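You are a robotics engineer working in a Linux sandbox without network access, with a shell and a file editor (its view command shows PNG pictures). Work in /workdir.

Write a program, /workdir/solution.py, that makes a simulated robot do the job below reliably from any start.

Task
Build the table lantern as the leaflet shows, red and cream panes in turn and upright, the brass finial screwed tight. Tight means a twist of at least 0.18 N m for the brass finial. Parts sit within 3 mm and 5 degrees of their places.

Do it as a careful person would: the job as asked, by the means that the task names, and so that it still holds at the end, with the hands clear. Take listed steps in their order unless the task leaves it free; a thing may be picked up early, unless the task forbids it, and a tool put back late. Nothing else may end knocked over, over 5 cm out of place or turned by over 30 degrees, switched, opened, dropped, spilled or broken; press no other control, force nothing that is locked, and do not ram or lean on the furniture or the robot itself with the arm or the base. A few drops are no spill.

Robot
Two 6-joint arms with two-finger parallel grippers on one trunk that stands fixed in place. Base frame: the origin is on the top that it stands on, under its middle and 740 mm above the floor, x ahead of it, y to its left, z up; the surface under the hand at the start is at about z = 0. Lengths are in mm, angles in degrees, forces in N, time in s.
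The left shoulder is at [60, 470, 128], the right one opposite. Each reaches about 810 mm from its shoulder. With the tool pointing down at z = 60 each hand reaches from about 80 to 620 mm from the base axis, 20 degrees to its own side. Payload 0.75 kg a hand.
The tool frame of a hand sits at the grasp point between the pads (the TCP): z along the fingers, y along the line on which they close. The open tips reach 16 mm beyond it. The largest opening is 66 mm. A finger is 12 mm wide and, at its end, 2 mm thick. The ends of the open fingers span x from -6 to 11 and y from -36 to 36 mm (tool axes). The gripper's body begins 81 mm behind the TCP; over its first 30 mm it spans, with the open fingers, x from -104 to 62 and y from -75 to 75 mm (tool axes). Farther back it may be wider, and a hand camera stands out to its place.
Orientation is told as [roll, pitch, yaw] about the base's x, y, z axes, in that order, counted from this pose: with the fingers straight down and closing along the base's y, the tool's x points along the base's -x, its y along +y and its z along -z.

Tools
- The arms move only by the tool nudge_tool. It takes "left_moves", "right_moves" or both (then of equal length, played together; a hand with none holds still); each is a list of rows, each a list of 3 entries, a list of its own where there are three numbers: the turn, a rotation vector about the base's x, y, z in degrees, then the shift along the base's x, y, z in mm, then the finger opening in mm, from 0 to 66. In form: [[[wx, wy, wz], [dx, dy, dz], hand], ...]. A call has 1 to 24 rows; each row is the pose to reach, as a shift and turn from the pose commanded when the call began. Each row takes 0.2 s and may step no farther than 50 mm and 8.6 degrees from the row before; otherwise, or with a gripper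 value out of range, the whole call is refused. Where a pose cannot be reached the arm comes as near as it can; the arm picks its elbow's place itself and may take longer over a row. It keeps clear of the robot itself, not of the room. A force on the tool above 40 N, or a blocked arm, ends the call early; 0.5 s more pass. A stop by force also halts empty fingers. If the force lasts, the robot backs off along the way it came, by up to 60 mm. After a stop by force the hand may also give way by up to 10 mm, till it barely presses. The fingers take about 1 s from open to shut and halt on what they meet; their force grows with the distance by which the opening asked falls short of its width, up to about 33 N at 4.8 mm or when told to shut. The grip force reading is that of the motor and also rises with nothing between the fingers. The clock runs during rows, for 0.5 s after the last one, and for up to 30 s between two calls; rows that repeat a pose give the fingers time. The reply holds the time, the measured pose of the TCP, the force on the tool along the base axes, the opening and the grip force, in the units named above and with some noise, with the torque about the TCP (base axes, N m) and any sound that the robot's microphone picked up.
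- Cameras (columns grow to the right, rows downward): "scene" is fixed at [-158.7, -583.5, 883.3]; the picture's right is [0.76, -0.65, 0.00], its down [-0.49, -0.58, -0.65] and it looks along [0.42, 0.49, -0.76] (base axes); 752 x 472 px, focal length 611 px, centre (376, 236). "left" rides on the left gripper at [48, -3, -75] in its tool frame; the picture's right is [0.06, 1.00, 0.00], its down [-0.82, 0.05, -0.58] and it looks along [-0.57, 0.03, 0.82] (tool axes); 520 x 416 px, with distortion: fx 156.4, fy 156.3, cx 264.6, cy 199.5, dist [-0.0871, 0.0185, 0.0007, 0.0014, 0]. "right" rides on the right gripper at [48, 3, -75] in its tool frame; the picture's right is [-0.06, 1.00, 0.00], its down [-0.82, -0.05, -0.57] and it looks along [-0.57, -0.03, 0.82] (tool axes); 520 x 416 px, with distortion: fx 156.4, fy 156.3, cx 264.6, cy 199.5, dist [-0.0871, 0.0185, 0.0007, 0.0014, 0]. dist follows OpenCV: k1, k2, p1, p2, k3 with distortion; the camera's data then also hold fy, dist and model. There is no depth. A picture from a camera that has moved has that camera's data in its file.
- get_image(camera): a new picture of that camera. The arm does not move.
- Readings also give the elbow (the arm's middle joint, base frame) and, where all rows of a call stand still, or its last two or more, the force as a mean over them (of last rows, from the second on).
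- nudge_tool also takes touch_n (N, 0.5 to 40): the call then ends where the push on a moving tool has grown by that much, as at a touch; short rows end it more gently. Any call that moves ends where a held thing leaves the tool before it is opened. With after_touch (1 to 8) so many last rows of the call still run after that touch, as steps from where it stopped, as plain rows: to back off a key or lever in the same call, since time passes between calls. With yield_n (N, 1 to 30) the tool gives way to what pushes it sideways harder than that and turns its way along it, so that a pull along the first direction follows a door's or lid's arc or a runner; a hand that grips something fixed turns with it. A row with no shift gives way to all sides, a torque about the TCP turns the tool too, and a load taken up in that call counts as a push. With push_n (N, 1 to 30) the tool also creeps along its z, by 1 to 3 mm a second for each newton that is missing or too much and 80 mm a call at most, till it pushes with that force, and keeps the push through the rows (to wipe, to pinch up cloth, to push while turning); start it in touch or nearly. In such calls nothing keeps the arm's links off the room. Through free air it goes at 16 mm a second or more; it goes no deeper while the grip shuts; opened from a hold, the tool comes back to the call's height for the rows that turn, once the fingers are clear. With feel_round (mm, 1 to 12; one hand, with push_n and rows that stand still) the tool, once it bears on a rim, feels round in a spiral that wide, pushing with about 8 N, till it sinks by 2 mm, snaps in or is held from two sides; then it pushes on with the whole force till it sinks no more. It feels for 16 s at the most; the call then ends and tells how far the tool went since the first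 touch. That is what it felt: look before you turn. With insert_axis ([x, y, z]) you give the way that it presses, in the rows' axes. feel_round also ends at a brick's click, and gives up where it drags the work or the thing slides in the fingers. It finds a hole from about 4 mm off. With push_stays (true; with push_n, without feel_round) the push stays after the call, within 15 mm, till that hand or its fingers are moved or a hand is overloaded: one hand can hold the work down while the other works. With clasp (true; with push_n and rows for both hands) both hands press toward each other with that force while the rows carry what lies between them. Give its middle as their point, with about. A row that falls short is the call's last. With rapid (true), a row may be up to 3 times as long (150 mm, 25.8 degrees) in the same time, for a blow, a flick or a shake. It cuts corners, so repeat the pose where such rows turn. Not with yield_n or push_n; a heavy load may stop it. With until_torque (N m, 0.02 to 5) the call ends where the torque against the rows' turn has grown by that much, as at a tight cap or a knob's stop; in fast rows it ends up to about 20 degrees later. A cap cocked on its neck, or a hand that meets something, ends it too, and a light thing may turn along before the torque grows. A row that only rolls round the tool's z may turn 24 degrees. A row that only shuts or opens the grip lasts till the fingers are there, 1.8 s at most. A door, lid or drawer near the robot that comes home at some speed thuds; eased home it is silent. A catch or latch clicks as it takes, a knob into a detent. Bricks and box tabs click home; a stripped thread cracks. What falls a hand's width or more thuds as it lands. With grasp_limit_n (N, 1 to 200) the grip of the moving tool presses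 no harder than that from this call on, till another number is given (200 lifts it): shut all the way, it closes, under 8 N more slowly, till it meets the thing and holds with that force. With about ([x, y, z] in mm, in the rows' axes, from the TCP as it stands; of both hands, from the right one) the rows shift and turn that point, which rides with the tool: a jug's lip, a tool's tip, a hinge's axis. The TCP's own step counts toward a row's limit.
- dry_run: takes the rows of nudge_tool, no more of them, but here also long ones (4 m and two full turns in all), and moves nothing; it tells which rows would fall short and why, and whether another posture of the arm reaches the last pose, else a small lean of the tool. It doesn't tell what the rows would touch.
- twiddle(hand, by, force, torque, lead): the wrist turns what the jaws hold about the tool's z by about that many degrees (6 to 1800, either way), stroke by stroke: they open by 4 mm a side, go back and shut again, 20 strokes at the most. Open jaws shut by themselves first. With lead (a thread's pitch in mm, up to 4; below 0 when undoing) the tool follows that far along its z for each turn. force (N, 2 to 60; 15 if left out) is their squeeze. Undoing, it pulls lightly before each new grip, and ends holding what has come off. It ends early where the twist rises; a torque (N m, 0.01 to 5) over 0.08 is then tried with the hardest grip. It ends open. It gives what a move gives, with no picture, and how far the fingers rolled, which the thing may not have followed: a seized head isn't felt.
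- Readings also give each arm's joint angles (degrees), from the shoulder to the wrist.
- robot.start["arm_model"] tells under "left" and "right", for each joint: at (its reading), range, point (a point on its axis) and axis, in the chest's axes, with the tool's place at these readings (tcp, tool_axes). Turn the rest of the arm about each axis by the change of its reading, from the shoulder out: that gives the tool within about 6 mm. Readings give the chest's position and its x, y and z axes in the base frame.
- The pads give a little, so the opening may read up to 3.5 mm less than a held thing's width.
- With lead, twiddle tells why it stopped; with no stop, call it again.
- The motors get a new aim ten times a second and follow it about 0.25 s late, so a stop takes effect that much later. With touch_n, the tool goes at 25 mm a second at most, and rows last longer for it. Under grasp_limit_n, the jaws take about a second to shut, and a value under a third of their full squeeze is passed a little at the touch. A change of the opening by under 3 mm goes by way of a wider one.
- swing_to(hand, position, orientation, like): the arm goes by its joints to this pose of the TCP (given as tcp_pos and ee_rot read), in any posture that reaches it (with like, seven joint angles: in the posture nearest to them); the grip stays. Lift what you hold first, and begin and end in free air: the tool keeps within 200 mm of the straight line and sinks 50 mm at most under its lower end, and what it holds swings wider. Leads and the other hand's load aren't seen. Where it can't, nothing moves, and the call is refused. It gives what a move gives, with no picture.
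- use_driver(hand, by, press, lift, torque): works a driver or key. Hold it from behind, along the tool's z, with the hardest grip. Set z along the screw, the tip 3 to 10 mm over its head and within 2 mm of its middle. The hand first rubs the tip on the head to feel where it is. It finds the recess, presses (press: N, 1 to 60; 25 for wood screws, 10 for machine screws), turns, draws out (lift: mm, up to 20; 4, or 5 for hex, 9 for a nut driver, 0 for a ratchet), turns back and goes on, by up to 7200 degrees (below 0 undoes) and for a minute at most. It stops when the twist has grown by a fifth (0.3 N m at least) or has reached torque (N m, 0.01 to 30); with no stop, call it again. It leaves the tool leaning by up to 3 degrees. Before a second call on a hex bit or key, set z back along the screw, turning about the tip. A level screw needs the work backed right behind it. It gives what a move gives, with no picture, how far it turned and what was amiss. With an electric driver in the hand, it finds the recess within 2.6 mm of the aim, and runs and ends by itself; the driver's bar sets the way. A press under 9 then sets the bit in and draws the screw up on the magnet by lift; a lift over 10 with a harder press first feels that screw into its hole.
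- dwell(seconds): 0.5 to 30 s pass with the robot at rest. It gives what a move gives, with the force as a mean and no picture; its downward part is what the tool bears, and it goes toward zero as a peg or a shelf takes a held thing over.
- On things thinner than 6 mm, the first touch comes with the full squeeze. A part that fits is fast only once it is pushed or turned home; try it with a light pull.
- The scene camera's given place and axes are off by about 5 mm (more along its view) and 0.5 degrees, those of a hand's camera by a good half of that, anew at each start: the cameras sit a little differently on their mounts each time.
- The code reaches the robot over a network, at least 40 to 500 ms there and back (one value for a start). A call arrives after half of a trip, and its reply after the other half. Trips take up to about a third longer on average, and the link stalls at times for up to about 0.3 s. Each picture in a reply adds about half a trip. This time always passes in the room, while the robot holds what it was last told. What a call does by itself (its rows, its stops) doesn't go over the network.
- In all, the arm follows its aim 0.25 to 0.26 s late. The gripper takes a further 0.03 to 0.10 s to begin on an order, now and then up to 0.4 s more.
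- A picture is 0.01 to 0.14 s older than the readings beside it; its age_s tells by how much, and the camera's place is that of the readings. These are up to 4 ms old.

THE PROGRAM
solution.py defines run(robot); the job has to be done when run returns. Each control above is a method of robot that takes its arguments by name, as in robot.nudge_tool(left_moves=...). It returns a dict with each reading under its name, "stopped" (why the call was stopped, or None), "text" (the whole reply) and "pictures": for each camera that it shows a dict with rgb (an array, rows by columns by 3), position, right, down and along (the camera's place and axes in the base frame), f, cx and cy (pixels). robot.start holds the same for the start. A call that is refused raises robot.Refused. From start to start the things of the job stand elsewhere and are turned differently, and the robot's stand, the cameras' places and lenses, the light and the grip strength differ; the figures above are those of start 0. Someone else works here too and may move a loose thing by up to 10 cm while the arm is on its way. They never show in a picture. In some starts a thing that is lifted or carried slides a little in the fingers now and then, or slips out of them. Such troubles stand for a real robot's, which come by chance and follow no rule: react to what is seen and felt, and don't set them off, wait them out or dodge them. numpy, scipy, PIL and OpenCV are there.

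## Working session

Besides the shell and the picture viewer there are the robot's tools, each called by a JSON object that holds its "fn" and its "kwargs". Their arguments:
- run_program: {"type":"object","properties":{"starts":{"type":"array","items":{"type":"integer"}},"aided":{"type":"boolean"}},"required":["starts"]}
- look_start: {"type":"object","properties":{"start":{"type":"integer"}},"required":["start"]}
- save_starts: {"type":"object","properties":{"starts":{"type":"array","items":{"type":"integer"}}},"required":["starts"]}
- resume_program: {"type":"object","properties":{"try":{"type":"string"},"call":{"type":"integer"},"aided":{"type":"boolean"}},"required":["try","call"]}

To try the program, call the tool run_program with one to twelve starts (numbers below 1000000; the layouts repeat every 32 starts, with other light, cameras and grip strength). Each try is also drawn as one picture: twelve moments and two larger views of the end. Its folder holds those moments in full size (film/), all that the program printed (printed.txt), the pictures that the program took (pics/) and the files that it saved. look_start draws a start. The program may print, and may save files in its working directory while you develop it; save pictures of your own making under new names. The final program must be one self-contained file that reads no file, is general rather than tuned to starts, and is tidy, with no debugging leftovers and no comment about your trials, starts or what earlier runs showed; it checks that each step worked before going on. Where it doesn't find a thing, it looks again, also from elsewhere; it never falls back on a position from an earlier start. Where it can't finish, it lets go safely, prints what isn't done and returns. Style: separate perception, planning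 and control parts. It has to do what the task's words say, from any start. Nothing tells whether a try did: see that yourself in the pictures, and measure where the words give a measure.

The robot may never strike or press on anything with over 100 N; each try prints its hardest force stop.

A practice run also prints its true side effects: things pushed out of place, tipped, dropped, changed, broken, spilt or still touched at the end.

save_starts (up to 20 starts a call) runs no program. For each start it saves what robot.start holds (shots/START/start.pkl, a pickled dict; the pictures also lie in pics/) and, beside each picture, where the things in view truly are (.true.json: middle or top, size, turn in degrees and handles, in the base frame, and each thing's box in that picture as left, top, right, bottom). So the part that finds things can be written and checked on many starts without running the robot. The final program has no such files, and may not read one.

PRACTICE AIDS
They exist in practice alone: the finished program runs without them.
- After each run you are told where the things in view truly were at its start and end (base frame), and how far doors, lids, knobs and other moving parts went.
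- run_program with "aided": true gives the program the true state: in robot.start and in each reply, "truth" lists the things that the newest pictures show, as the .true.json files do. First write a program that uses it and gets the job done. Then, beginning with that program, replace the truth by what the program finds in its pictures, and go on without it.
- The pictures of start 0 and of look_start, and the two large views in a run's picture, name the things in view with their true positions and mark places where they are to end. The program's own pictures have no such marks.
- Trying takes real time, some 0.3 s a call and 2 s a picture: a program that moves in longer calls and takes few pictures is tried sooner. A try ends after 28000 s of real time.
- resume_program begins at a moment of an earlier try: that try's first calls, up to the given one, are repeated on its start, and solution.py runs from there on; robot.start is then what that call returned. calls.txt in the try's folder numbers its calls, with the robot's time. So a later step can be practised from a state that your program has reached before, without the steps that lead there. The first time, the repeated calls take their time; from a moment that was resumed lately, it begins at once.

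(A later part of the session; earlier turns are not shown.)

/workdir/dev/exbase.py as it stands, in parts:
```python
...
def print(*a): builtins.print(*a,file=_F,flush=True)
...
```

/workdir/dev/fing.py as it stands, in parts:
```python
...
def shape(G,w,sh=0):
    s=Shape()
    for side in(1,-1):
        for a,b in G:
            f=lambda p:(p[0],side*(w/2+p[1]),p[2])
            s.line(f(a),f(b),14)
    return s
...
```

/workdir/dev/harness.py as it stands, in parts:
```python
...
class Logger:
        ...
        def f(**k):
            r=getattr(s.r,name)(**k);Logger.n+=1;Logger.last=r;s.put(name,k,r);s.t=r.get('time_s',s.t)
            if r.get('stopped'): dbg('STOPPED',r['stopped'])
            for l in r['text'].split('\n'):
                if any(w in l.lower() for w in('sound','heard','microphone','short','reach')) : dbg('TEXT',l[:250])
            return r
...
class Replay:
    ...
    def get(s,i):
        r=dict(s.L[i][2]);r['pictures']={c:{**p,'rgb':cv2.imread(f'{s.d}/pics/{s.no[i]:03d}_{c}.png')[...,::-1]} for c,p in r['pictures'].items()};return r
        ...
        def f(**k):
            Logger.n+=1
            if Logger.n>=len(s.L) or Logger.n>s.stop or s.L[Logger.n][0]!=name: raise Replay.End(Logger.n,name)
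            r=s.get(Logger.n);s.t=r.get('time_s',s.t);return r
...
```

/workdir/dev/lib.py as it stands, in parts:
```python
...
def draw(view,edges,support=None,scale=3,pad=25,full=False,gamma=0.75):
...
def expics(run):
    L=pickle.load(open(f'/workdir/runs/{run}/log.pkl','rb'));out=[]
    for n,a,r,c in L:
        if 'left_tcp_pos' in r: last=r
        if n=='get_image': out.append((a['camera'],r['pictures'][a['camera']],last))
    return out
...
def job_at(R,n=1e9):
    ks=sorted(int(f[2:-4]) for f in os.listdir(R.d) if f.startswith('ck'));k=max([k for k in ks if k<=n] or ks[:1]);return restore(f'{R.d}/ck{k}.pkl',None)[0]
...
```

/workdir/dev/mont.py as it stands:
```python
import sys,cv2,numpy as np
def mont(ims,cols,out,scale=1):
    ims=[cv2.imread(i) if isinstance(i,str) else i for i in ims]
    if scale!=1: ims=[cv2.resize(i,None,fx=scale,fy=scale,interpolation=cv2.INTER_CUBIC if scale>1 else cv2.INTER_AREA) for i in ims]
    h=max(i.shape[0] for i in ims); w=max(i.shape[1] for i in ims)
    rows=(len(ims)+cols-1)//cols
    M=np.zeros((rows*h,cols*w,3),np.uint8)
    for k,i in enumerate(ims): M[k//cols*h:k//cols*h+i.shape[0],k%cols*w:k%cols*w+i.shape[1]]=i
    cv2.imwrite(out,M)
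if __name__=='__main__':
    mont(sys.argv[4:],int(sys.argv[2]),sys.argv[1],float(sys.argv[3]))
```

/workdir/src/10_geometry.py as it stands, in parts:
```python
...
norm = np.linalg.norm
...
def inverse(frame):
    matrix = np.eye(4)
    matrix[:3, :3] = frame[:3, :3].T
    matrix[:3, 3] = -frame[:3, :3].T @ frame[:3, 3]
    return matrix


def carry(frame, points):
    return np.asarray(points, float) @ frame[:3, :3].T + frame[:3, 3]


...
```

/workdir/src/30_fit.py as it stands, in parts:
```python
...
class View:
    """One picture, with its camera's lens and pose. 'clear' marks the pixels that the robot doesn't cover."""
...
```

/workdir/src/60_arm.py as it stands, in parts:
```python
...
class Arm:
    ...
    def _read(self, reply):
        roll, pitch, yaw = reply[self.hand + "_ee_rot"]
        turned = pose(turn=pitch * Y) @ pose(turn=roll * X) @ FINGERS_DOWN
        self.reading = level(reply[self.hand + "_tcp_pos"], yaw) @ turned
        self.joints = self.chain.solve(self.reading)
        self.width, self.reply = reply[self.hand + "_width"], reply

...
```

{"fn": "run_program", "kwargs": {"starts": [7,9,12,18,20,27], "aided": true}}

```text
start 7: the program ran to its end; ended at 749 s after 447 calls; force stops 0; side effects: ln pane6 is still touched; picture: runs/015_start7/film.png
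truly, at the start (base frame, mm): battery candle middle [90.0, 50.0, 28.0], turned 1.0 degrees; amber shade middle [423.0, 5.0, 33.0], turned 14.0 degrees; lantern post middle [159.0, 334.0, 63.0], turned 109.0 degrees; red pane middle [142.0, -204.0, 58.0], turned -63.0 degrees; lantern post middle [174.0, 291.0, 63.0], turned 109.0 degrees; cream pane middle [175.0, -267.0, 58.0], turned -63.0 degrees; lantern post middle [189.0, 249.0, 63.0], turned 109.0 degrees; red pane middle [188.0, -180.0, 58.0], turned -63.0 degrees; lantern post middle [206.0, 350.0, 63.0], turned 109.0 degrees; cream pane middle [221.0, -243.0, 58.0], turned -63.0 degrees; lantern post middle [221.0, 308.0, 63.0], turned 109.0 degrees; red pane middle [235.0, -156.0, 58.0], turned -63.0 degrees; lantern post middle [236.0, 265.0, 63.0], turned 109.0 degrees; cream pane middle [267.0, -219.0, 58.0], turned -63.0 degrees; crown frame middle [405.0, 289.0, 29.0], turned -125.0 degrees; green roof middle [430.0, -156.0, 21.0], turned -87.0 degrees
truly, at the end (base frame, mm): battery candle middle [210.0, -10.0, 52.0], turned 71.0 degrees; amber shade middle [210.0, -9.0, 57.0], turned 4.0 degrees; lantern post middle [250.0, -61.0, 70.0], turned 92.0 degrees; red pane middle [142.0, -204.0, 58.0], turned -63.0 degrees; lantern post middle [186.0, -75.0, 67.0], turned 101.0 degrees; cream pane middle [175.0, -266.0, 58.0], turned -63.0 degrees; lantern post middle [164.0, 44.0, 67.0], turned 100.0 degrees; red pane middle [189.0, -180.0, 58.0], turned -63.0 degrees; lantern post middle [278.0, 4.0, 67.0], turned 55.0 degrees; cream pane middle [221.0, -242.0, 58.0], turned -63.0 degrees; lantern post middle [141.0, -22.0, 67.0], turned 59.0 degrees; red pane middle [152.0, 11.0, 62.0],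 turned -109.0 degrees; cream pane middle [273.0, -35.0, 78.0], turned -110.0 degrees; crown frame middle [405.0, 289.0, 29.0], turned -125.0 degrees; green roof middle [430.0, -156.0, 21.0], turned -87.0 degrees; brass finial middle [386.0, 92.0, 19.0], turned 18.0 degrees
experiment ended early the pane does not go into its place

start 9: the program ran to its end; ended at 213 s after 94 calls; force stops 0; side effects: none; picture: runs/015_start9/film.png
truly, at the start (base frame, mm): battery candle middle [231.0, 219.0, 28.0], turned 128.0 degrees; amber shade middle [83.0, -259.0, 33.0], turned -112.0 degrees; lantern post middle [113.0, 315.0, 63.0], turned 63.0 degrees; red pane middle [199.0, -136.0, 58.0], turned -89.0 degrees; lantern post middle [93.0, 275.0, 63.0], turned 63.0 degrees; cream pane middle [201.0, -206.0, 58.0], turned -89.0 degrees; lantern post middle [73.0, 235.0, 63.0], turned 63.0 degrees; red pane middle [251.0, -134.0, 58.0], turned -89.0 degrees; lantern post middle [158.0, 293.0, 63.0], turned 63.0 degrees; cream pane middle [253.0, -204.0, 58.0], turned -89.0 degrees; lantern post middle [137.0, 253.0, 63.0], turned 63.0 degrees; red pane middle [303.0, -133.0, 58.0], turned -89.0 degrees; lantern post middle [117.0, 212.0, 63.0], turned 63.0 degrees; cream pane middle [305.0, -203.0, 58.0], turned -89.0 degrees; crown frame middle [393.0, 346.0, 29.0], turned 65.0 degrees; green roof middle [474.0, -282.0, 21.0], turned 26.0 degrees
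truly, at the end (base frame, mm): battery candle middle [208.0, 10.0, 52.0], turned 75.0 degrees; amber shade middle [91.0, -169.0, 33.0], turned -110.0 degrees; lantern post middle [113.0, 315.0, 63.0], turned 63.0 degrees; red pane middle [199.0, -136.0, 58.0], turned -89.0 degrees; lantern post middle [93.0, 275.0, 63.0], turned 63.0 degrees; cream pane middle [201.0, -206.0, 58.0], turned -89.0 degrees; lantern post middle [73.0, 235.0, 63.0], turned 63.0 degrees; red pane middle [251.0, -134.0, 58.0], turned -89.0 degrees; lantern post middle [158.0, 293.0, 63.0], turned 63.0 degrees; cream pane middle [253.0, -204.0, 58.0], turned -89.0 degrees; lantern post middle [137.0, 253.0, 63.0], turned 63.0 degrees; red pane middle [303.0, -133.0, 58.0], turned -89.0 degrees; lantern post middle [117.0, 212.0, 63.0], turned 63.0 degrees; cream pane middle [305.0, -203.0, 58.0], turned -89.0 degrees; crown frame middle [393.0, 346.0, 29.0], turned 65.0 degrees; green roof middle [474.0, -282.0, 21.0], turned 26.0 degrees
experiment ended early the shade is not where it was

start 12: the program ran to its end; ended at 916 s after 533 calls; force stops 0; side effects: none; picture: runs/015_start12/film.png
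truly, at the start (base frame, mm): battery candle middle [285.0, -16.0, 28.0], turned -66.0 degrees; amber shade middle [221.0, 290.0, 33.0], turned 11.0 degrees; lantern post middle [198.0, 476.0, 63.0], turned 73.0 degrees; red pane middle [183.0, -112.0, 58.0], turned -93.0 degrees; lantern post middle [185.0, 433.0, 63.0], turned 73.0 degrees; cream pane middle [180.0, -182.0, 58.0], turned -93.0 degrees; lantern post middle [172.0, 390.0, 63.0], turned 73.0 degrees; red pane middle [235.0, -115.0, 58.0], turned -93.0 degrees; lantern post middle [246.0, 461.0, 63.0], turned 73.0 degrees; cream pane middle [232.0, -185.0, 58.0], turned -93.0 degrees; lantern post middle [233.0, 418.0, 63.0], turned 73.0 degrees; red pane middle [287.0, -117.0, 58.0], turned -93.0 degrees; lantern post middle [220.0, 375.0, 63.0], turned 73.0 degrees; cream pane middle [284.0, -187.0, 58.0], turned -93.0 degrees; crown frame middle [457.0, 380.0, 29.0], turned -138.0 degrees; green roof middle [471.0, -108.0, 21.0], turned -89.0 degrees
truly, at the end (base frame, mm): battery candle middle [212.0, 32.0, 52.0], turned 115.0 degrees; amber shade middle [211.0, 32.0, 57.0], turned -19.0 degrees; lantern post middle [266.0, 77.0, 67.0], turned -27.0 degrees; lantern post middle [159.0, -14.0, 67.0], turned -20.0 degrees; cream pane middle [173.0, 78.0, 62.0], turned -139.0 degrees; lantern post middle [146.0, 55.0, 67.0], turned 102.0 degrees; red pane middle [153.0, 20.0, 62.0], turned -79.0 degrees; lantern post middle [225.0, -37.0, 67.0], turned -10.0 degrees; cream pane middle [272.0, 42.0, 62.0], turned -79.0 degrees; lantern post middle [278.0, 8.0, 67.0], turned 109.0 degrees; red pane middle [252.0, -15.0, 62.0], turned -139.0 degrees; lantern post middle [199.0, 101.0, 67.0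], turned 79.0 degrees; cream pane middle [192.0, -25.0, 62.0], turned 161.0 degrees; crown frame middle [212.0, 31.0, 144.0], turned -140.0 degrees; green roof middle [213.0, 32.0, 141.0], turned -80.0 degrees; brass finial middle [126.0, 83.0, 19.0], turned 1.0 degrees
experiment ended early no hand can move the finial

start 18: the program ran to its end; ended at 200 s after 87 calls; force stops 0; side effects: none; picture: runs/015_start18/film.png
truly, at the start (base frame, mm): battery candle middle [82.0, 217.0, 28.0], turned 155.0 degrees; amber shade middle [389.0, 44.0, 33.0], turned 67.0 degrees; lantern post middle [179.0, 425.0, 63.0], turned 98.0 degrees; red pane middle [112.0, -29.0, 58.0], turned -86.0 degrees; lantern post middle [185.0, 380.0, 63.0], turned 98.0 degrees; cream pane middle [118.0, -99.0, 58.0], turned -86.0 degrees; lantern post middle [192.0, 336.0, 63.0], turned 98.0 degrees; red pane middle [164.0, -25.0, 58.0], turned -86.0 degrees; lantern post middle [228.0, 432.0, 63.0], turned 98.0 degrees; cream pane middle [169.0, -95.0, 58.0], turned -86.0 degrees; lantern post middle [235.0, 388.0, 63.0], turned 98.0 degrees; red pane middle [216.0, -21.0, 58.0], turned -86.0 degrees; lantern post middle [241.0, 343.0, 63.0], turned 98.0 degrees; cream pane middle [221.0, -91.0, 58.0], turned -86.0 degrees; crown frame middle [436.0, 508.0, 29.0], turned -100.0 degrees; green roof middle [391.0, -172.0, 21.0], turned 77.0 degrees
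truly, at the end (base frame, mm): battery candle middle [177.0, 122.0, 52.0], turned 144.0 degrees; amber shade middle [404.0, 126.0, 33.0], turned 66.0 degrees; lantern post middle [179.0, 425.0, 63.0], turned 98.0 degrees; red pane middle [112.0, -29.0, 58.0], turned -86.0 degrees; lantern post middle [185.0, 380.0, 63.0], turned 98.0 degrees; cream pane middle [118.0, -99.0, 58.0], turned -86.0 degrees; lantern post middle [192.0, 336.0, 63.0], turned 98.0 degrees; red pane middle [164.0, -25.0, 58.0], turned -86.0 degrees; lantern post middle [228.0, 432.0, 63.0], turned 98.0 degrees; cream pane middle [169.0, -95.0, 58.0], turned -86.0 degrees; lantern post middle [235.0, 388.0, 63.0], turned 98.0 degrees; red pane middle [216.0, -21.0, 58.0], turned -86.0 degrees; lantern post middle [241.0, 343.0, 63.0], turned 98.0 degrees; cream pane middle [221.0, -91.0, 58.0], turned -86.0 degrees; crown frame middle [436.0, 508.0, 29.0], turned -100.0 degrees; green roof middle [391.0, -172.0, 21.0], turned 77.0 degrees
experiment ended early the shade is not where it was

start 20: the program ran to its end; ended at 887 s after 510 calls; force stops 0; side effects: none; picture: runs/015_start20/film.png
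truly, at the start (base frame, mm): battery candle middle [223.0, 392.0, 28.0], turned -102.0 degrees; amber shade middle [519.0, -32.0, 33.0], turned -55.0 degrees; lantern post middle [132.0, 288.0, 63.0], turned 74.0 degrees; red pane middle [184.0, -173.0, 58.0], turned -72.0 degrees; lantern post middle [120.0, 244.0, 63.0], turned 74.0 degrees; cream pane middle [206.0, -240.0, 58.0], turned -72.0 degrees; lantern post middle [107.0, 201.0, 63.0], turned 74.0 degrees; red pane middle [233.0, -157.0, 58.0], turned -72.0 degrees; lantern post middle [180.0, 274.0, 63.0], turned 74.0 degrees; cream pane middle [255.0, -223.0, 58.0], turned -72.0 degrees; lantern post middle [168.0, 231.0, 63.0], turned 74.0 degrees; red pane middle [283.0, -140.0, 58.0], turned -72.0 degrees; lantern post middle [155.0, 187.0, 63.0], turned 74.0 degrees; cream pane middle [305.0, -207.0, 58.0], turned -72.0 degrees; crown frame middle [397.0, 296.0, 29.0], turned -104.0 degrees; green roof middle [466.0, -202.0, 21.0], turned -100.0 degrees
truly, at the end (base frame, mm): battery candle middle [215.0, -13.0, 52.0], turned -141.0 degrees; amber shade middle [215.0, -12.0, 57.0], turned -5.0 degrees; lantern post middle [259.0, -67.0, 67.0], turned 51.0 degrees; lantern post middle [190.0, -78.0, 67.0], turned 99.0 degrees; cream pane middle [261.0, 25.0, 62.0], turned -51.0 degrees; lantern post middle [239.0, 53.0, 67.0], turned 94.0 degrees; red pane middle [168.0, -52.0, 62.0], turned -50.0 degrees; lantern post middle [284.0, -2.0, 67.0], turned 26.0 degrees; cream pane middle [157.0, 9.0, 62.0], turned -111.0 degrees; lantern post middle [145.0, -24.0, 67.0], turned 51.0 degrees; red pane middle [271.0, -34.0, 62.0], turned -111.0 degrees; lantern post middle [170.0, 42.0, 67.0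], turned 82.0 degrees; cream pane middle [224.0, -73.0, 62.0], turned -171.0 degrees; crown frame middle [215.0, -12.0, 144.0], turned -171.0 degrees; green roof middle [215.0, -12.0, 141.0], turned -111.0 degrees; brass finial middle [406.0, 145.0, 19.0], turned 147.0 degrees
experiment ended early no hand can move the finial

start 27: the program ran to its end; ended at 143 s after 57 calls; force stops 0; side effects: none; picture: runs/015_start27/film.png
truly, at the start (base frame, mm): battery candle middle [417.0, 312.0, 28.0], turned 164.0 degrees; amber shade middle [229.0, -231.0, 33.0], turned 137.0 degrees; lantern post middle [206.0, 418.0, 63.0], turned 109.0 degrees; red pane middle [133.0, -64.0, 58.0], turned -61.0 degrees; lantern post middle [221.0, 375.0, 63.0], turned 109.0 degrees; cream pane middle [167.0, -125.0, 58.0], turned -61.0 degrees; lantern post middle [235.0, 333.0, 63.0], turned 109.0 degrees; red pane middle [178.0, -38.0, 58.0], turned -61.0 degrees; lantern post middle [254.0, 434.0, 63.0], turned 109.0 degrees; cream pane middle [213.0, -99.0, 58.0], turned -61.0 degrees; lantern post middle [268.0, 392.0, 63.0], turned 109.0 degrees; red pane middle [224.0, -13.0, 58.0], turned -61.0 degrees; lantern post middle [283.0, 349.0, 63.0], turned 109.0 degrees; cream pane middle [258.0, -74.0, 58.0], turned -61.0 degrees; crown frame middle [456.0, 500.0, 29.0], turned -151.0 degrees; green roof middle [484.0, -65.0, 21.0], turned -92.0 degrees
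truly, at the end (base frame, mm): battery candle middle [417.0, 312.0, 28.0], turned 164.0 degrees; amber shade middle [229.0, -231.0, 33.0], turned 137.0 degrees; lantern post middle [206.0, 418.0, 63.0], turned 109.0 degrees; red pane middle [133.0, -64.0, 58.0], turned -61.0 degrees; lantern post middle [221.0, 375.0, 63.0], turned 109.0 degrees; cream pane middle [167.0, -125.0, 58.0], turned -61.0 degrees; red pane middle [178.0, -38.0, 58.0], turned -61.0 degrees; lantern post middle [254.0, 434.0, 63.0], turned 109.0 degrees; cream pane middle [213.0, -99.0, 58.0], turned -61.0 degrees; red pane middle [224.0, -13.0, 58.0], turned -61.0 degrees; cream pane middle [258.0, -74.0, 58.0], turned -61.0 degrees; crown frame middle [456.0, 500.0, 29.0], turned -151.0 degrees; green roof middle [484.0, -65.0, 21.0], turned -92.0 degrees; brass finial middle [541.0, 261.0, 19.0], turned -64.0 degrees; lantern base middle [177.0, 114.0, 16.0], turned -175.0 degrees; pane rack middle [195.0, -69.0, 10.0], turned -61.0 degrees
experiment ended early the left arm stopped short: stopped in row 8 (left hand): the held thing left the tool; the commanded pose is now the measured one
```

```bash
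cd /workdir; grep -E "TAP|SEATED|LEFT|UNSEEN|ADD" runs/015_start7/out.txt | cut -c1-140 | awk 'NR<62'
```

```text
#64 t126 ADD candle [90. 50.] [210.28 -10.36] left 2.76 20.0
#87 t166 TAP candle [0. 0.] [ 0.54 -0.62  9.73] [0.14 0.31 3.14] [ 0.41 -0.04  0.    0.41  0.03  3.01]
#89 t168 SEATED candle [-0.24 -0.2   0.03  0.24 -0.66  0.62]
#93 t172 LEFT candle [-0.18 -0.14 -0.    0.16 -0.55  0.02]
#93 t172 ADD shade [423.   5.] [211.08 -10.78] left 1.97 20.0
#111 t203 TAP shade [0. 0.] [-0.05 -0.91 10.33] [-0.62  0.64  5.07] [ 0.6   0.16 -0.03 -0.28  0.55  4.91]
#113 t205 SEATED shade [-0.25 -0.18  0.06  0.57 -1.14 -0.22]
#117 t209 LEFT shade [ 0.04 -0.25 -0.    0.34 -0.36 -0.35]
#117 t209 ADD post [235.79 265.09] [234.93  55.26] left 1.24 0.0
#138 t247 TAP post [0. 0.] [ 0.05 -0.72 16.2 ] [-0.43  0.42  9.15] [ 0.41  0.18  0.01 -0.21  0.95  8.94]
#140 t249 SEATED post [-0.44 -0.18 -0.01  0.28 -0.77  0.53]
#144 t253 LEFT post [ 0.05  0.1   0.   -0.2   0.13  0.03]
#144 t253 ADD post [188.39 248.04] [164.43  43.23] left 0.9 0.0
#160 t279 TAP post [0. 0.] [ 0.41 -0.69 16.69] [0.14 0.63 8.96] [ 0.8   0.19 -0.07 -0.31  0.49  9.17]
#162 t281 SEATED post [-0.26 -0.15 -0.04 -0.22 -0.16  0.6 ]
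#166 t286 LEFT post [-0.06  0.07  0.   -0.3  -0.02  0.06]
#166 t286 ADD post [221.12 307.68] [140.7  -23.47] left 1.3 0.0
#184 t317 TAP post [0. 0.] [ 0.27 -1.03 17.03] [0.05 1.73 7.91] [ 0.98 -0.01  0.03 -0.08  1.67  7.87]
#186 t319 SEATED post [-0.23 -0.19  0.02 -0.08  1.02 -0.2 ]
#190 t324 LEFT post [-0.02 -0.02  0.   -0.14 -0.04  0.04]
#190 t324 ADD post [206.01 351.37] [279.11   1.06] left 1.04 0.0
#206 t352 TAP post [0. 0.] [ 0.31 -0.61 15.92] [-0.18  1.33  6.98] [ 0.5   0.17  0.13 -0.25  1.19  7.23]
#208 t354 SEATED post [-0.23 -0.2  -0.1  -0.24  1.02  0.92]
#212 t359 LEFT post [ 0.03  0.1   0.   -0.2   0.12  0.07]
#212 t359 ADD post [171.98 293.12] [186.5  -75.91] left 1.29 10.0
#231 t392 TAP post [0. 0.] [-0.08 -0.56 16.05] [-0.57  0.85 11.56] [ 0.09 -0.21  0.02 -0.33  0.8  11.52]
#233 t395 SEATED post [-0.32  0.08  0.1  -0.22 -1.32  0.37]
#237 t399 LEFT post [ 0.16 -0.18  0.   -0.12 -0.06  0.08]
#237 t399 ADD post [157.84 336.04] [256.32 -64.51] left 1.45 10.0
#252 t426 TAP post [0. 0.] [-0.09 -0.02 16.09] [-0.53  1.07 12.27] [ 0.32  0.09 -0.15 -0.73  0.99 12.32]
#258 t436 TAP post [-0.2   1.18] [ 0.29  0.74 17.06] [-0.39  0.7  11.78] [ 0.2  -0.13 -0.16 -0.18  0.53 11.64]
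#260 t438 SEATED post [-0.18 -0.18 -0.15 -0.42 -0.33  0.62]
#264 t443 LEFT post [ 0.22  0.08  0.   -0.31  0.17  0.07]
#264 t443 ADD pane [ 235.09 -156.89] [154.26  10.36] right 1.46 0.0
#290 t492 TAP pane [0. 0.] [ 0.69  0.92 15.28] [0.74 0.79 8.75] [-1.27  0.64 -0.57  0.07 -1.24  8.26]
#292 t495 SEATED pane [ 8.73 -3.4   0.31  6.12 13.65  5.25]
#296 t499 LEFT pane [-0.13 -0.22  0.78  0.21 -0.11 -0.07]
#296 t499 ADD pane [ 263.94 -219.87] [265.95 -32.09] right 1.48 0.0
#316 t533 TAP pane [0. 0.] [ 3.51 -1.08 16.25] [ 4.57 -2.13 13.23] [-3.5   0.53  0.54  3.64 -5.49 22.59]
#326 t550 TAP pane [-0.39 -1.13] [ 4.66 -1.1  22.3 ] [ 6.2  -1.46 21.91] [ 0.98 -1.04 -0.47  6.7  -0.51 21.89]
#336 t566 TAP pane [0.39 1.13] [ 5.03  1.15 21.93] [ 6.24  0.86 21.85] [ 0.62 -1.   -0.11  6.27  0.66 21.79]
#346 t582 TAP pane [ 1.13 -0.39] [ 5.07  0.03 21.68] [ 6.51 -0.44 21.72] [ 0.29 -0.67  0.23  6.39 -1.11 21.62]
#356 t599 TAP pane [-1.13  0.39] [ 4.37 -0.78 22.53] [ 5.81 -1.55 21.47] [ 0.16 -1.02  0.61  5.94 -1.64 21.16]
#366 t615 TAP pane [0. 0.] [ 4.85 -0.43 21.01] [ 6.29 -1.   20.94] [ 0.26 -0.96  0.04  6.62 -1.02 21.06]
#376 t632 TAP pane [-0.75 -2.17] [ 4.68 -2.72 21.03] [ 6.09 -3.12 20.86] [ 0.3  -0.95 -0.07  5.99 -3.16 20.7 ]
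#386 t648 TAP pane [0.75 2.17] [ 5.94  1.05 20.48] [ 7.44  0.25 20.31] [ 0.34 -0.88 -0.33  7.29 -0.04 20.66]
#396 t665 TAP pane [ 1.01 -2.07] [ 4.62 -2.95 20.41] [ 5.84 -3.37 20.35] [ 0.01 -0.77 -0.09  5.62 -3.79 20.28]
#406 t681 TAP pane [-1.01  2.07] [ 5.4   1.31 20.09] [ 6.83  0.6  20.04] [ 0.23 -1.22 -0.25  6.84  0.4  20.3 ]
#416 t698 TAP pane [2.07 1.01] [ 6.85  2.03 20.15] [ 8.05  1.72 20.07] [ 0.41 -0.72  0.16  7.94  1.69 20.2 ]
#426 t714 TAP pane [-2.07 -1.01] [ 4.42 -2.14 19.91] [ 5.83 -2.64 19.83] [ 0.09 -1.06 -0.26  5.96 -3.54 19.64]
#436 t731 TAP pane [ 2.17 -0.75] [ 5.91 -0.92 19.56] [ 7.33 -1.24 19.51] [ 0.23 -0.98  0.15  7.36 -1.59 19.1 ]
#446 t747 TAP pane [-2.17  0.75] [ 4.4  -0.98 18.65] [ 6.67 -2.04 18.48] [-0.19 -1.05  0.03  6.59 -3.31 18.15]
```

```bash
cd /workdir; tail -32 runs/015_start27/out.txt | grep -v '^ ' | cut -c1-200; for s in 12 20; do grep -E "TAP" runs/015_start$s/out.txt | awk '{print $4}' | uniq -c | tr '\n' ' '; echo; done
```

```text
#57 t143 Traceback (most recent call last):
<run_path>.Trouble: the left arm stopped short: stopped in row 8 (left hand): the held thing left the tool; the commanded pose is now the measured one

      1 candle       1 shade       6 post      13 pane       1 crown       1 roof 
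      1 candle       1 shade       6 post      11 pane       1 crown       1 roof 
```

```bash
cd /workdir; awk '{n=substr($1,2)+0} n>=264 && n<=318' runs/015_start7/out.txt | cut -c1-150;  grep '^#' runs/015_start27/out.txt | tail -12 | cut -c1-160
```

```text
#264 t443 track base 0.74 480 [ 0.   -0.03 -0.02 -0.07  0.08 -0.5 ]
#264 t443   own post 0.69 64 [ 0.1  -0.21 -0.    0.15  0.32  0.07]
#264 t443 LEFT post [ 0.22  0.08  0.   -0.31  0.17  0.07]
#264 t443   TRUE [256.0, -63.0, 67.0] [11.0, 124.0] tilt 0 yaw 87.0 mine [256.   -63.8   66.55] 85.1
#264 t443 CHECKPOINT 9
#264 t443 ADD pane [ 235.09 -156.89] [154.26  10.36] right 1.46 0.0
#266 t450 went left [300.3 446.4 240. ] [ 0.1  -0.04 -0.26 -3.94 -0.93  0.57]
#268 t458 went right [ 233.27 -153.33  141.  ] [ 0.09 -0.02  0.27  1.4   0.12 -0.64]
#269 t458 track pane rack 0.63 323 [ 0.03 -0.02 -0.82 -2.67 -0.02 -0.04]
#269 t458   own pane 0.65 69 [-0.02 -0.19 -0.29 -0.1   0.09 -0.01]
#271 t460 track pane rack 0.62 198 [ 0.11 -0.05  0.02 -0.14  0.29  0.11]
#271 t460   own pane 0.62 43 [ 0.09  0.02  0.01 -0.13  0.13 -0.09]
#271 t460   settle [-0.01  0.01 -0.22 -1.57 -0.87] 0.52
#272 t462   settle [-0.03 -0.14  0.29  0.24 -0.41] 1.32
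#273 t464   settle [ 0.04 -0.02 -0.21 -0.19 -0.11] 1.12
#274 t465 GRASP pane [ 0.18 -0.13  0.21 -0.02  0.16 -1.11] width 4.0
#275 t468 LIFT pane right [-0.07  0.04 -0.04 -0.23  0.11 -0.85] [ 0.04 -0.1  -0.05  0.    0.06  0.08] [ 0.   -6.36 -5.08 -0.08 -0.08  0.  ]
#276 t468 held pane [0.56 0.62 0.46 0.51] 38 [ 0.21 -0.08  0.03  0.18 -0.13  0.57]
#278 t475 went right [134.96  21.82 141.65] [-0.2   0.2  -0.08 -0.7   1.51 -4.26]
#279 t475 held pane [0.54 0.56 0.43 0.47] 38 [ 0.    0.01 -0.06  0.02 -0.03  0.04]
#279 t475 track base 0.57 347 [ 0.25  0.17 -0.58 -2.11 -0.75  1.33]
#279 t475   own base 0.61 117 [ 0.02 -0.01 -0.1   0.06  0.05 -0.09]
#281 t478 held pane [0.37 0.37 0.49 0.52] 39 [-0.17 -5.73  0.52  0.64 -0.19 -2.4 ]
#281 t478 track base 0.59 322 [-0.01  0.11  0.08  0.04  0.2   0.06]
#281 t478   own base 0.63 123 [ 0.   -0.01 -0.04 -0.01  0.13 -0.06]
#281 t478   settle [-4.88  1.81  0.92 -2.66 -8.85] -1.8
#282 t480   settle [-0.42  0.09  0.08 -1.48 -3.24] -2.47
#283 t481   settle [-0.13  0.1   0.17 -1.3  -1.24] -1.4
#284 t483   settle [-0.17  0.09 -0.03 -0.89 -0.81] 0.68
#285 t485   settle [-0.23 -0.   -0.02 -0.74 -0.82] 0.97
#286 t487   settle [-0.21 -0.   -0.02 -0.53 -0.68] 0.77
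#287 t488   settle [-0.19 -0.01 -0.02 -0.52 -0.64] 0.57
#290 t492 held pane [0.47 0.62 0.59 0.62] 39 [-0.09  1.24  0.22  0.64 -0.    0.29]
#290 t492 track base 0.55 315 [-0.01 -0.08  0.4  -0.06 -0.41  0.15]
#290 t492   own base 0.61 110 [-0.01 -0.01 -0.1   0.01  0.09 -0.02]
#290 t492 TAP pane [0. 0.] [ 0.69  0.92 15.28] [0.74 0.79 8.75] [-1.27  0.64 -0.57  0.07 -1.24  8.26]
#290 t492   TRUE [154.0, 10.0, 69.0] [16.0, 122.0] tilt 2 yaw -109.0 mine [152.8    9.54  71.12] -110.81
#292 t495 held pane [0.32 0.41 0.45 0.54] 31 [ 0.36 -9.03 -0.46 -0.38 -0.38 -3.17]
#292 t495 track base 0.6 265 [-0.01  0.08  0.02  0.    0.18  0.05]
#292 t495   own base 0.61 113 [ 0.   -0.02 -0.12 -0.02  0.06 -0.13]
#292 t495 SEATED pane [ 8.73 -3.4   0.31  6.12 13.65  5.25]
#292 t495   TRUE [153.0, 10.0, 62.0] [10.0, 114.0] tilt 0 yaw -109.0 mine [155.27  15.64  67.4 ] -110.01
#296 t499 track base 0.59 480 [-0.08 -0.08  0.02  0.22 -0.09 -0.2 ]
#296 t499   own pane 0.5 63 [ 0.25 -0.05  0.78  0.04  0.23 -0.07]
#296 t499 LEFT pane [-0.13 -0.22  0.78  0.21 -0.11 -0.07]
#296 t499   TRUE [153.0, 10.0, 62.0] [10.0, 114.0] tilt 0 yaw -109.0 mine [152.33   9.87  62.49] -109.54
#296 t499 CHECKPOINT 10
#296 t499 ADD pane [ 263.94 -219.87] [265.95 -32.09] right 1.48 0.0
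#297 t504 went right [ 262.05 -216.54  141.14] [-0.13  0.01 -0.02  0.61  0.52  0.59]
#298 t504 track pane rack 0.64 213 [-0.07  0.16 -0.01  1.06 -0.   -0.31]
#298 t504   own pane 0.56 69 [-0.03 -0.25  0.06 -0.01 -0.01 -0.06]
#300 t507 track pane rack 0.64 165 [ 0.06 -0.01 -0.11 -0.2  -0.02  0.27]
#300 t507   own pane 0.68 63 [-0.09 -0.15 -0.03  0.05 -0.12 -0.14]
#300 t507   settle [-0.15  0.04 -0.28 -0.85 -0.21] -0.91
#301 t508 GRASP pane [-0.23  0.19  0.29 -0.18  0.86  0.89] width 4.0
#302 t511 LIFT pane right [-0.04 -0.04 -0.04  0.45 -0.24 -1.04] [-0.05 -0.08 -0.12 -0.06  0.2   0.01] [ 0.   -5.76 -5.08 -0.06 -0.11  0.  ]
#303 t511 held pane [0.45 0.48 0.71 0.3 ] 39 [-0.6  -9.7   1.03 -0.28  0.24 -5.97]
#304 t514 went right [287.82 -36.63 137.6 ] [-0.17  0.03  0.27  1.25 -0.14 -0.34]
#305 t514 held pane [0.43 0.55 0.69 0.68] 31 [-0.44 -2.93  0.65  0.06  0.51  9.04]
#305 t514 track base 0.64 371 [-0.28 -0.43 -0.13  1.75  1.29 -0.76]
#305 t514   own base 0.63 105 [-0.01 -0.02 -0.06 -0.04 -0.14 -0.05]
#307 t518 held pane [0.15 0.36 0.4  0.44] 32 [ 0.35 -0.31 -1.11 -0.31 -0.33  0.05]
#307 t518 track base 0.57 375 [ 0.15  0.1   0.04 -0.35  0.15  0.11]
#307 t518   own base 0.64 102 [ 0.   -0.   -0.03  0.07 -0.05 -0.02]
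#307 t518   settle [ 0.21  0.24 -1.16 -3.42  2.14] -0.52
#308 t520   settle [-0.05  0.4   0.04 -3.87  1.34] 1.57
#309 t522   settle [ 0.22  0.3   0.04 -3.19  2.22] -0.03
#310 t524   settle [ 0.14  0.3   0.14 -4.09  0.56] -1.12
#311 t526   settle [ 0.09  0.35  0.14 -3.39  1.59] 1.17
#312 t527   settle [ 0.26  0.29  0.14 -3.28  2.1 ] 0.46
#313 t529   settle [ 0.19  0.2   0.16 -3.11  1.57] -0.04
#316 t533 held pane [0.2  0.42 0.55 0.55] 37 [ 0.28  3.32 -0.76 -0.06 -0.29 -8.95]
#316 t533 track base 0.57 355 [ 0.04  0.   -0.01 -0.29  0.02 -0.18]
#316 t533   own base 0.66 100 [ 0.   -0.   -0.04  0.07 -0.05 -0.03]
#316 t533 TAP pane [0. 0.] [ 3.51 -1.08 16.25] [ 4.57 -2.13 13.23] [-3.5   0.53  0.54  3.64 -5.49 22.59]
#316 t533   TRUE [271.0, -41.0, 80.0] [24.0, 137.0] tilt 13 yaw -109.0 mine [271.05 -33.24  84.23] -110.03
#317 t535   settle [ 4.59 -1.04 -0.79 -4.1   5.81] -6.14
#318 t537   settle [ 0.47  0.47 -0.11 -3.95  2.32] -5.4
#47 t118 CHECKPOINT 0
#47 t118 SHIFT base [150. 110.] left 0.99 0.0
#48 t125 went left [309.88 169.82  68.  ] [-0.04 -0.19 -0.27  0.32  0.12  0.61]
#49 t125 track base 0.82 286 [-0.05 -0.08 -0.71 -0.    0.76  0.59]
#51 t128 track base 0.79 258 [ 0.03 -0.09  0.02  0.19  0.47  0.36]
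#51 t128   settle [-0.15 -0.31  0.2   0.34 -0.04] -2.62
#52 t131   settle [-0.04 -0.17 -0.13 -0.14  0.47] -0.96
#53 t133 GRASP base [-0.1   0.01  0.14  0.68  0.15  0.95] width 43.1
#54 t136 LIFT base left [ 0.02  0.13 -0.    0.18 -0.64 -2.24] [ 0.01 -0.35  0.03 -0.1   0.22  0.06] [ 0.   -6.8  -4.61  0.16  0.04  0.  ]
#55 t136 held base [0.19 0.79 0.8  0.79] 228 [-0.03 -1.44  4.85 -0.22  0.01  2.9 ]
#57 t143 STOPPED stopped in row 8 (left hand): the held thing left the tool; the commanded pose is now the measured one
#57 t143 Traceback (most recent call last):
```

```bash
cd /workdir; cat > dev/show.py <<'E'
"""show.py run n1 n2r n3f n4h: pictures with the fits made on them (r raw, f full, h first fit only)"""
from lib import *
run=sys.argv[1];R=Replay(run);F=[]
with open(R.d+'/fits.pkl','rb') as f:
    while True:
        try: F.append(pickle.load(f))
        except EOFError: break
ims=[];ns=[a for a in sys.argv[2:] if a[0]!='-'];size=int(next((a[2:] for a in sys.argv if a[:2]=='-s'),620))
for a in ns:
    n=int(a.rstrip('rfh'));p=next(iter(R.get(n)['pictures'].values()));v=View(p);fs=[f for f in F if f[0]==n][:1 if 'h' in a else None]
    P=np.vstack([f[1] for f in fs]+[np.zeros((0,2))]);S=np.concatenate([f[2] for f in fs]+[[]])
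    if 'r' in a and len(P): P=np.array([P.min(0),P.max(0)]);S=[0,0]
    im=draw(v,P,S,size,full='f' in a).copy();cv2.putText(im,a,(5,18),0,.6,(0,255,255),2);ims.append(im)
mont(ims,min(len(ims),1900//max(i.shape[1] for i in ims)),'v/a.png')
E
python dev/show.py 015_start7 276h 279h 281h 290h 292h 303h 305h 307h -s560
```

```text
(no output)
```

View /workdir/v/a.png

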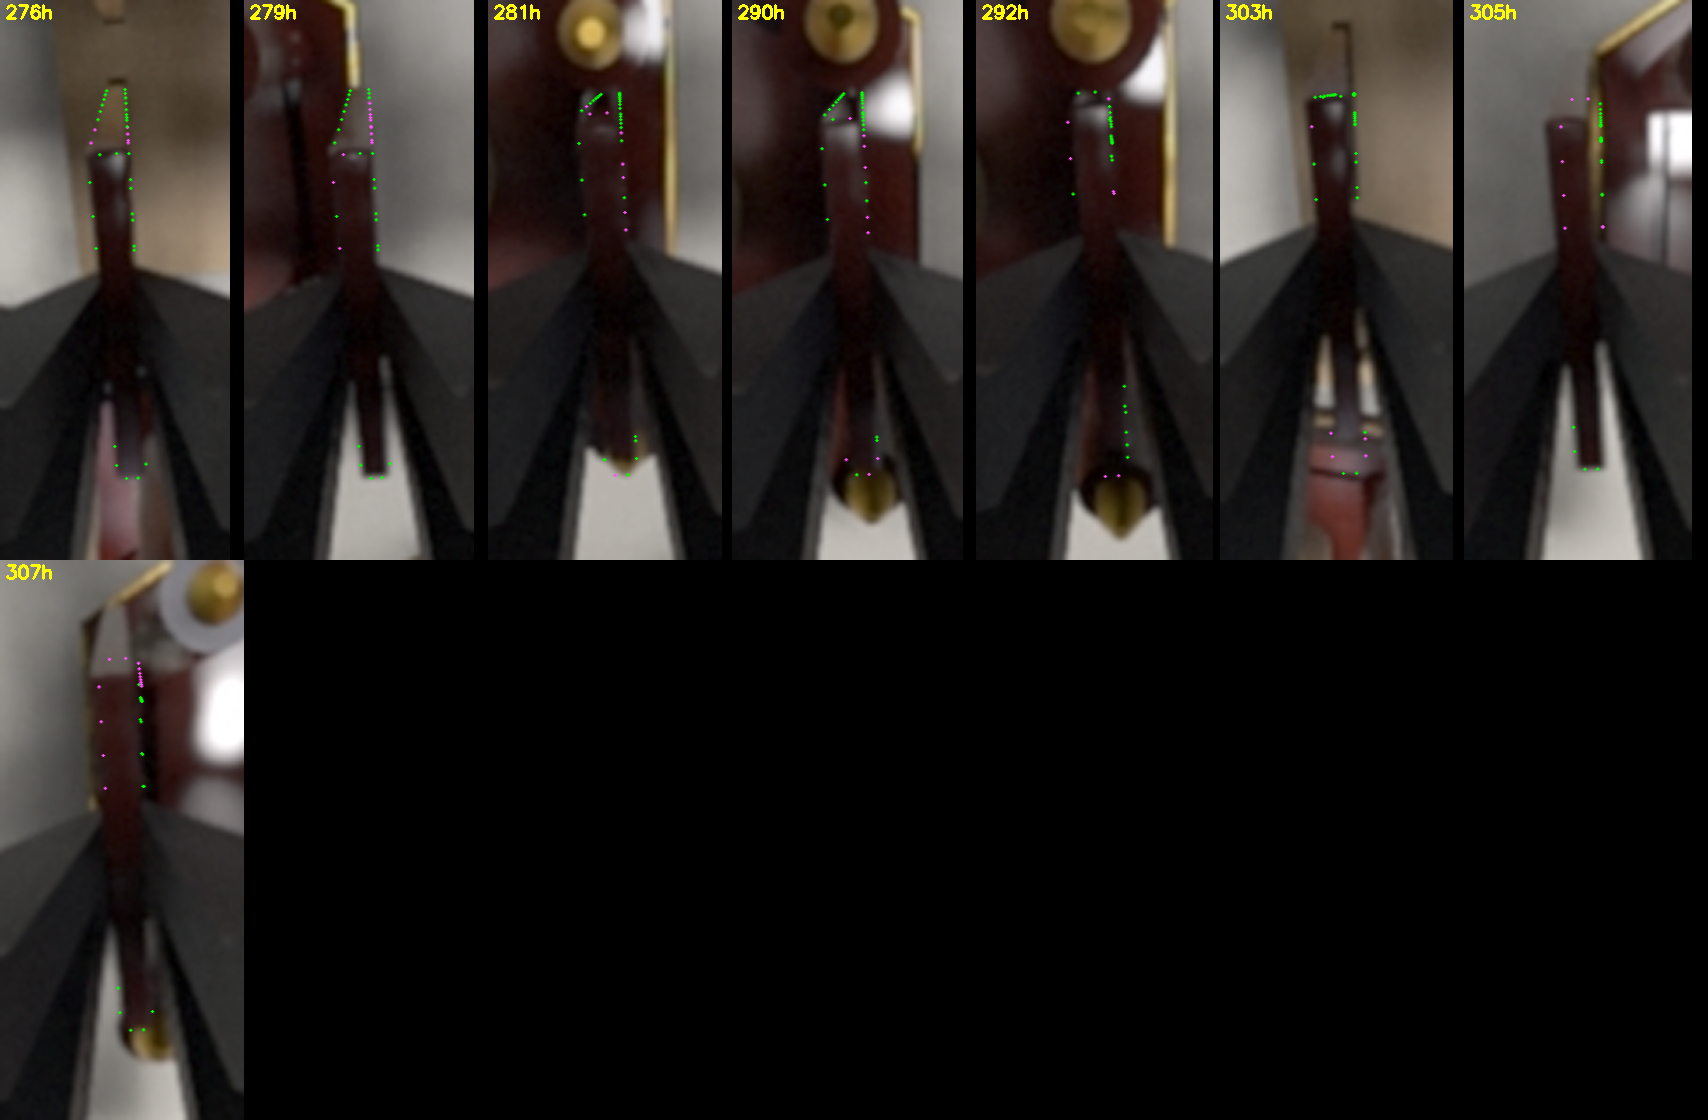

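```bash
cd /workdir; grep -hE "held base|GRASP base|LIFT base|stood" runs/015_*/out.txt | cut -c1-110; cat > dev/slips.py <<'E'
"""true pose of the held thing in the (calibrated) tool frame, per grip"""
from lib import *
for run in sys.argv[1:]:
    R=Replay(run);job=job_at(R);held={};print(run)
    for n,(name,k,r) in enumerate(R.L):
        if 'left_width' in r: last=r
        for a in job.arms:
            h=a.hand
            if h+'_moves' in k:
                shut=k[h+'_moves'][-1][2]==0
                if shut and h not in held: held[h]=dict(n=n,rows=[],f=r[h+'_grasp_force'],w=r[h+'_width'])
                if not shut and h in held or (n==len(R.L)-1 and h in held):
                    H=held.pop(h)
                    if H['rows']:
                        A=np.array([x[1] for x in H['rows']]);print(' ',H['n'],h[0],H['rows'][0][0][-5:],H['f'],H['w'],A[0].round(1),'d',*[(x-A[0]).round(0).astype(int) for x in A[1:4]])
            if name=='get_image' and k['camera']==h and h in held and r.get('truth'):
                a._read(last);T=a.tool;t=min(r['truth'],key=lambda t:norm((t['centre']-T[:3,3])*(1,1,.2)))
                held[h]['rows'].append((t['name'],np.r_[carry(inverse(T),t['centre']),t['tilt']]))
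E
python dev/slips.py 015_start12 015_start20
```

```text
#61 t129 stood [-0.23  0.41 -0.18 -0.56 -1.23  1.27]
#73 t152 GRASP base [ 0.06 -0.4  -0.13  0.02 -0.44 -0.53] width 43.0
#74 t154 LIFT base left [ 0.36  0.17  0.04  0.17  0.65 -2.42] [ 0.04 -0.34  0.04  0.07 -0.08 -0.03] [ 0.   -7.
#75 t154 held base [0.77 0.78 0.78 0.78] 217 [-0.05 -0.12 -0.23  0.33  0.04  0.15]
#77 t159 held base [0.78 0.78 0.78 0.78] 218 [ 0.02  0.37 -0.13  0.08  0.01  0.05]
#79 t164 stood [ 0.47  0.05 -0.08  0.71  0.75  0.78]
#53 t133 GRASP base [ 0.06 -0.05  0.16  0.85 -0.35  0.45] width 43.7
#54 t136 LIFT base left [ 0.14  0.03  0.02  0.36 -0.03 -2.68] [ 0.02 -0.36 -0.08  0.06  0.31 -0.03] [ 0.   -6.
#55 t136 held base [0.79 0.79 0.79 0.79] 229 [-0.03 -0.04  0.08 -0.04  0.05  0.08]
#57 t141 held base [0.77 0.78 0.78 0.78] 228 [ 0.01  0.04  0.   -0.06  0.02 -0.04]
#59 t147 stood [ 0.71  0.15 -0.29 -0.41  2.08  0.74]
#55 t115 GRASP base [-0.08 -0.05 -0.18 -0.04 -0.05  0.85] width 43.2
#56 t118 LIFT base right [-0.92  0.34  0.09  0.22 -1.09 -9.52] [-0.03 -1.03  0.08 -0.1  -0.03 -0.12] [ 0.   -9
#57 t118 held base [0.29 0.78 0.78 0.78] 226 [-0.05 -0.69 -4.37  0.01 -0.2   1.03]
#59 t122 held base [0.68 0.75 0.75 0.75] 228 [ 0.23 -2.18 -0.64 -0.44 -0.01  0.5 ]
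#61 t125 stood [-0.4   0.02 -0.15 -0.11 -0.95  0.43]
#53 t133 GRASP base [-0.1   0.01  0.14  0.68  0.15  0.95] width 43.1
#54 t136 LIFT base left [ 0.02  0.13 -0.    0.18 -0.64 -2.24] [ 0.01 -0.35  0.03 -0.1   0.22  0.06] [ 0.   -6.
#55 t136 held base [0.19 0.79 0.8  0.79] 228 [-0.03 -1.44  4.85 -0.22  0.01  2.9 ]
#54 t111 GRASP base [ 0.13 -0.51 -0.07 -0.77 -0.34 -0.52] width 43.2
#55 t114 LIFT base left [ 0.05 -0.04 -0.09  0.87 -0.63 -1.4 ] [ 0.04 -0.28  0.17  0.06  0.09  0.1 ] [ 0.   -7.
#56 t114 held base [0.78 0.8  0.8  0.8 ] 225 [-0.02 -0.04 -0.01  0.42  0.02  0.59]
#58 t118 held base [0.8 0.8 0.8 0.8] 225 [-0.01 -0.11  0.02  0.08  0.02  0.11]
#60 t122 stood [ 0.06 -0.14  0.16  0.38  0.07  0.13]
#56 t134 GRASP base [-0.14 -0.21 -0.01 -0.36 -0.29 -0.4 ] width 43.9
#57 t137 LIFT base left [ 0.19  0.03 -0.05  0.94 -0.54 -2.79] [ 0.05 -0.47  0.19  0.06  0.1   0.08] [ 0.   -7.
#58 t137 held base [0.7  0.71 0.71 0.71] 226 [-0.16 -0.22 -0.01 -0.51  0.1   0.28]
#60 t143 held base [0.73 0.73 0.73 0.73] 227 [-0.06  0.04 -0.01 -0.09  0.04 -0.02]
#62 t149 stood [0.45 0.11 0.07 0.51 0.55 1.97]
#63 t151 stood [ 0.75  0.03 -0.13  1.05  1.68  2.16]
#64 t153 stood [ 0.56 -0.08 -0.13  1.84  0.85  1.95]
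015_start12
  54 r andle 29.5 34.2 [3.8 2.1 4.6 0. ] d [-3 -3  1  0]
  73 l shade 30.2 43.0 [192.5 -21.3  37.4   0. ] d [-161 -121  -34    0]
  90 r andle 29.9 34.2 [1.8 1.1 4.3 0. ] d [ 2 -3  1  0] [ 2 -3  0  0] [ 2 -3  1  0]
  113 l shade 29.4 50.6 [ 4.7  1.2 28.8  0. ] d [1 0 0 0] [1 0 1 0] [1 0 1 1]
  135 l  post 29.6 13.4 [ 3.6  0.3 44.7  0. ] d [2 1 0 1] [ 1  1 -1  0] [ 1  1 -1  1]
  157 l  post 29.8 13.6 [ 3.9  1.  44.2  0. ] d [0 0 0 0] [0 1 0 1] [ 0  0 -1  1]
  177 l  post 29.7 13.4 [ 2.9  0.2 45.   0. ] d [0 0 0 0] [ 0  0 -1  1] [-1  0 -1  0]
  200 l  post 30.1 13.6 [ 1.7 -0.7 43.3  0. ] d [2 1 0 0] [2 1 0 1] [2 2 0 0]
  230 l  post 29.4 13.6 [ 3.7 -1.2 44.5  0. ] d [ 1  2 -1  1] [ 2  3 -1  1] [ 2  2 -2  1]
  255 l  post 30.3 13.6 [ 4.2 -0.3 43.8  0. ] d [3 1 0 0] [2 1 0 1] [2 1 0 0]
  281 r  pane 30.3 3.8 [ 4.1 -2.4 49.1  0. ] d [-1  1 -1  1] [-1  1  0  1] [-1  1  0  1]
  303 r  pane 29.6 3.8 [ 4.4 -2.3 48.6  0. ] d [1 0 0 1] [0 0 0 1] [1 1 0 1]
  326 r  pane 30.1 3.8 [ 4.1 -2.4 49.2  0. ] d [-2  3  0  0] [-2  2  0  1] [-1  3  0  2]
  349 r  pane 30.2 3.8 [12.5 -3.  48.   0. ] d [-1  1  0  1] [-1  1 -1  0] [ 0  2 -1  1]
  401 r  pane 29.9 3.8 [15.  -3.  48.9  0. ] d [-3  1 -1  0] [-2  2  0  0] [-3  2 -1  1]
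  442 l  pane 29.7 3.8 [20.7  0.4 46.   0. ] d [-2  1  1  0] [-2  1  1  1] [-2  1  0  1]
  481 l frame 29.8 15.0 [2.4 1.5 9.1 0. ] d [ 2 -2  2  0] [ 2 -1  2  0] [ 2 -1  2  1]
  511 r  roof 30.2 29.3 [ 5.3 -2.3 27.8  0. ] d [2 1 1 0] [3 0 0 0] [2 1 0 0]
015_start20
  55 r  pane 33.6 43.2 [140.1 -89.5   6.8   0. ] d [-13   9 -16   0]
  72 l andle 33.4 34.1 [ 0.6 -2.1  5.1  0. ] d [-1  4  1  0] [-2  3  1  0] [-1  3  1  0]
  105 r shade 33.2 48.9 [ 8.6 -6.  25.2  0. ] d [ 3  2 -1  1] [ 3  2 -1  0] [ 3  2 -1  0]
  134 l  post 32.8 13.5 [-1.8  0.7 42.6  0. ] d [ 0 -2  0  0] [ 0 -2  0  0] [ 0 -1  0  1]
  155 l  post 32.8 13.5 [ 0.2  3.8 43.4  0. ] d [-1 -2  0  0] [-1 -1  1  0] [ 0 -2  0  0]
  174 l  post 32.5 13.5 [-1.2  0.3 43.7  0. ] d [1 2 0 0] [0 2 0 0] [1 2 0 1]
  201 l  post 33.2 13.5 [ 0.1 -3.3 43.1  0. ] d [-1  5  1  0] [-1  5  0  0] [-1  4  1  0]
  221 l  post 32.5 13.5 [ 6.8  3.2 43.1  0. ] d [-2 -1  0  0] [-1 -1  1  1] [-1 -1  1  1]
  249 l  post 33.0 13.5 [ 5.2  0.  42.2  0. ] d [0 3 1 0] [1 3 0 0] [1 3 0 0]
  273 r  pane 33.0 3.9 [ 7.6 -0.9 48.6  0. ] d [-3 -4  0  0] [-2 -3  0  0] [-7 -3  0  2]
  309 r  pane 33.0 3.9 [ 7.  -0.1 49.4  0. ] d [-3 -4  0  0] [-2 -4  0  0] [-3 -4  0  1]
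  335 r  pane 33.1 3.9 [ 7.1 -1.4 49.4  0. ] d [-1  0  0  0] [0 0 0 1] [0 1 0 1]
  357 r  pane 32.4 3.9 [ 7.8 -0.4 49.5  0. ] d [-6 -3  0  0] [-7 -2  0  0] [-6 -2  0  1]
  379 r  pane 33.6 3.9 [14.1 -0.7 48.8  0. ] d [ 3 -1  0  6] [3 0 1 7] [3 1 0 6]
  436 r  pane 33.3 3.9 [14.8 -1.3 48.5  0. ] d [-7 -2  1  1] [-7 -2  1  1] [-7 -2  1  1]
  468 l frame 32.9 15.1 [-0.9 -2.4  9.5  0. ] d [1 6 1 0] [1 6 1 0] [0 6 0 1]
  493 r  roof 32.7 28.6 [ 6.7 -3.2 28.1  0. ] d [-4 -1  1  0] [-4 -1  1  1] [-4 -1  1  1]
```

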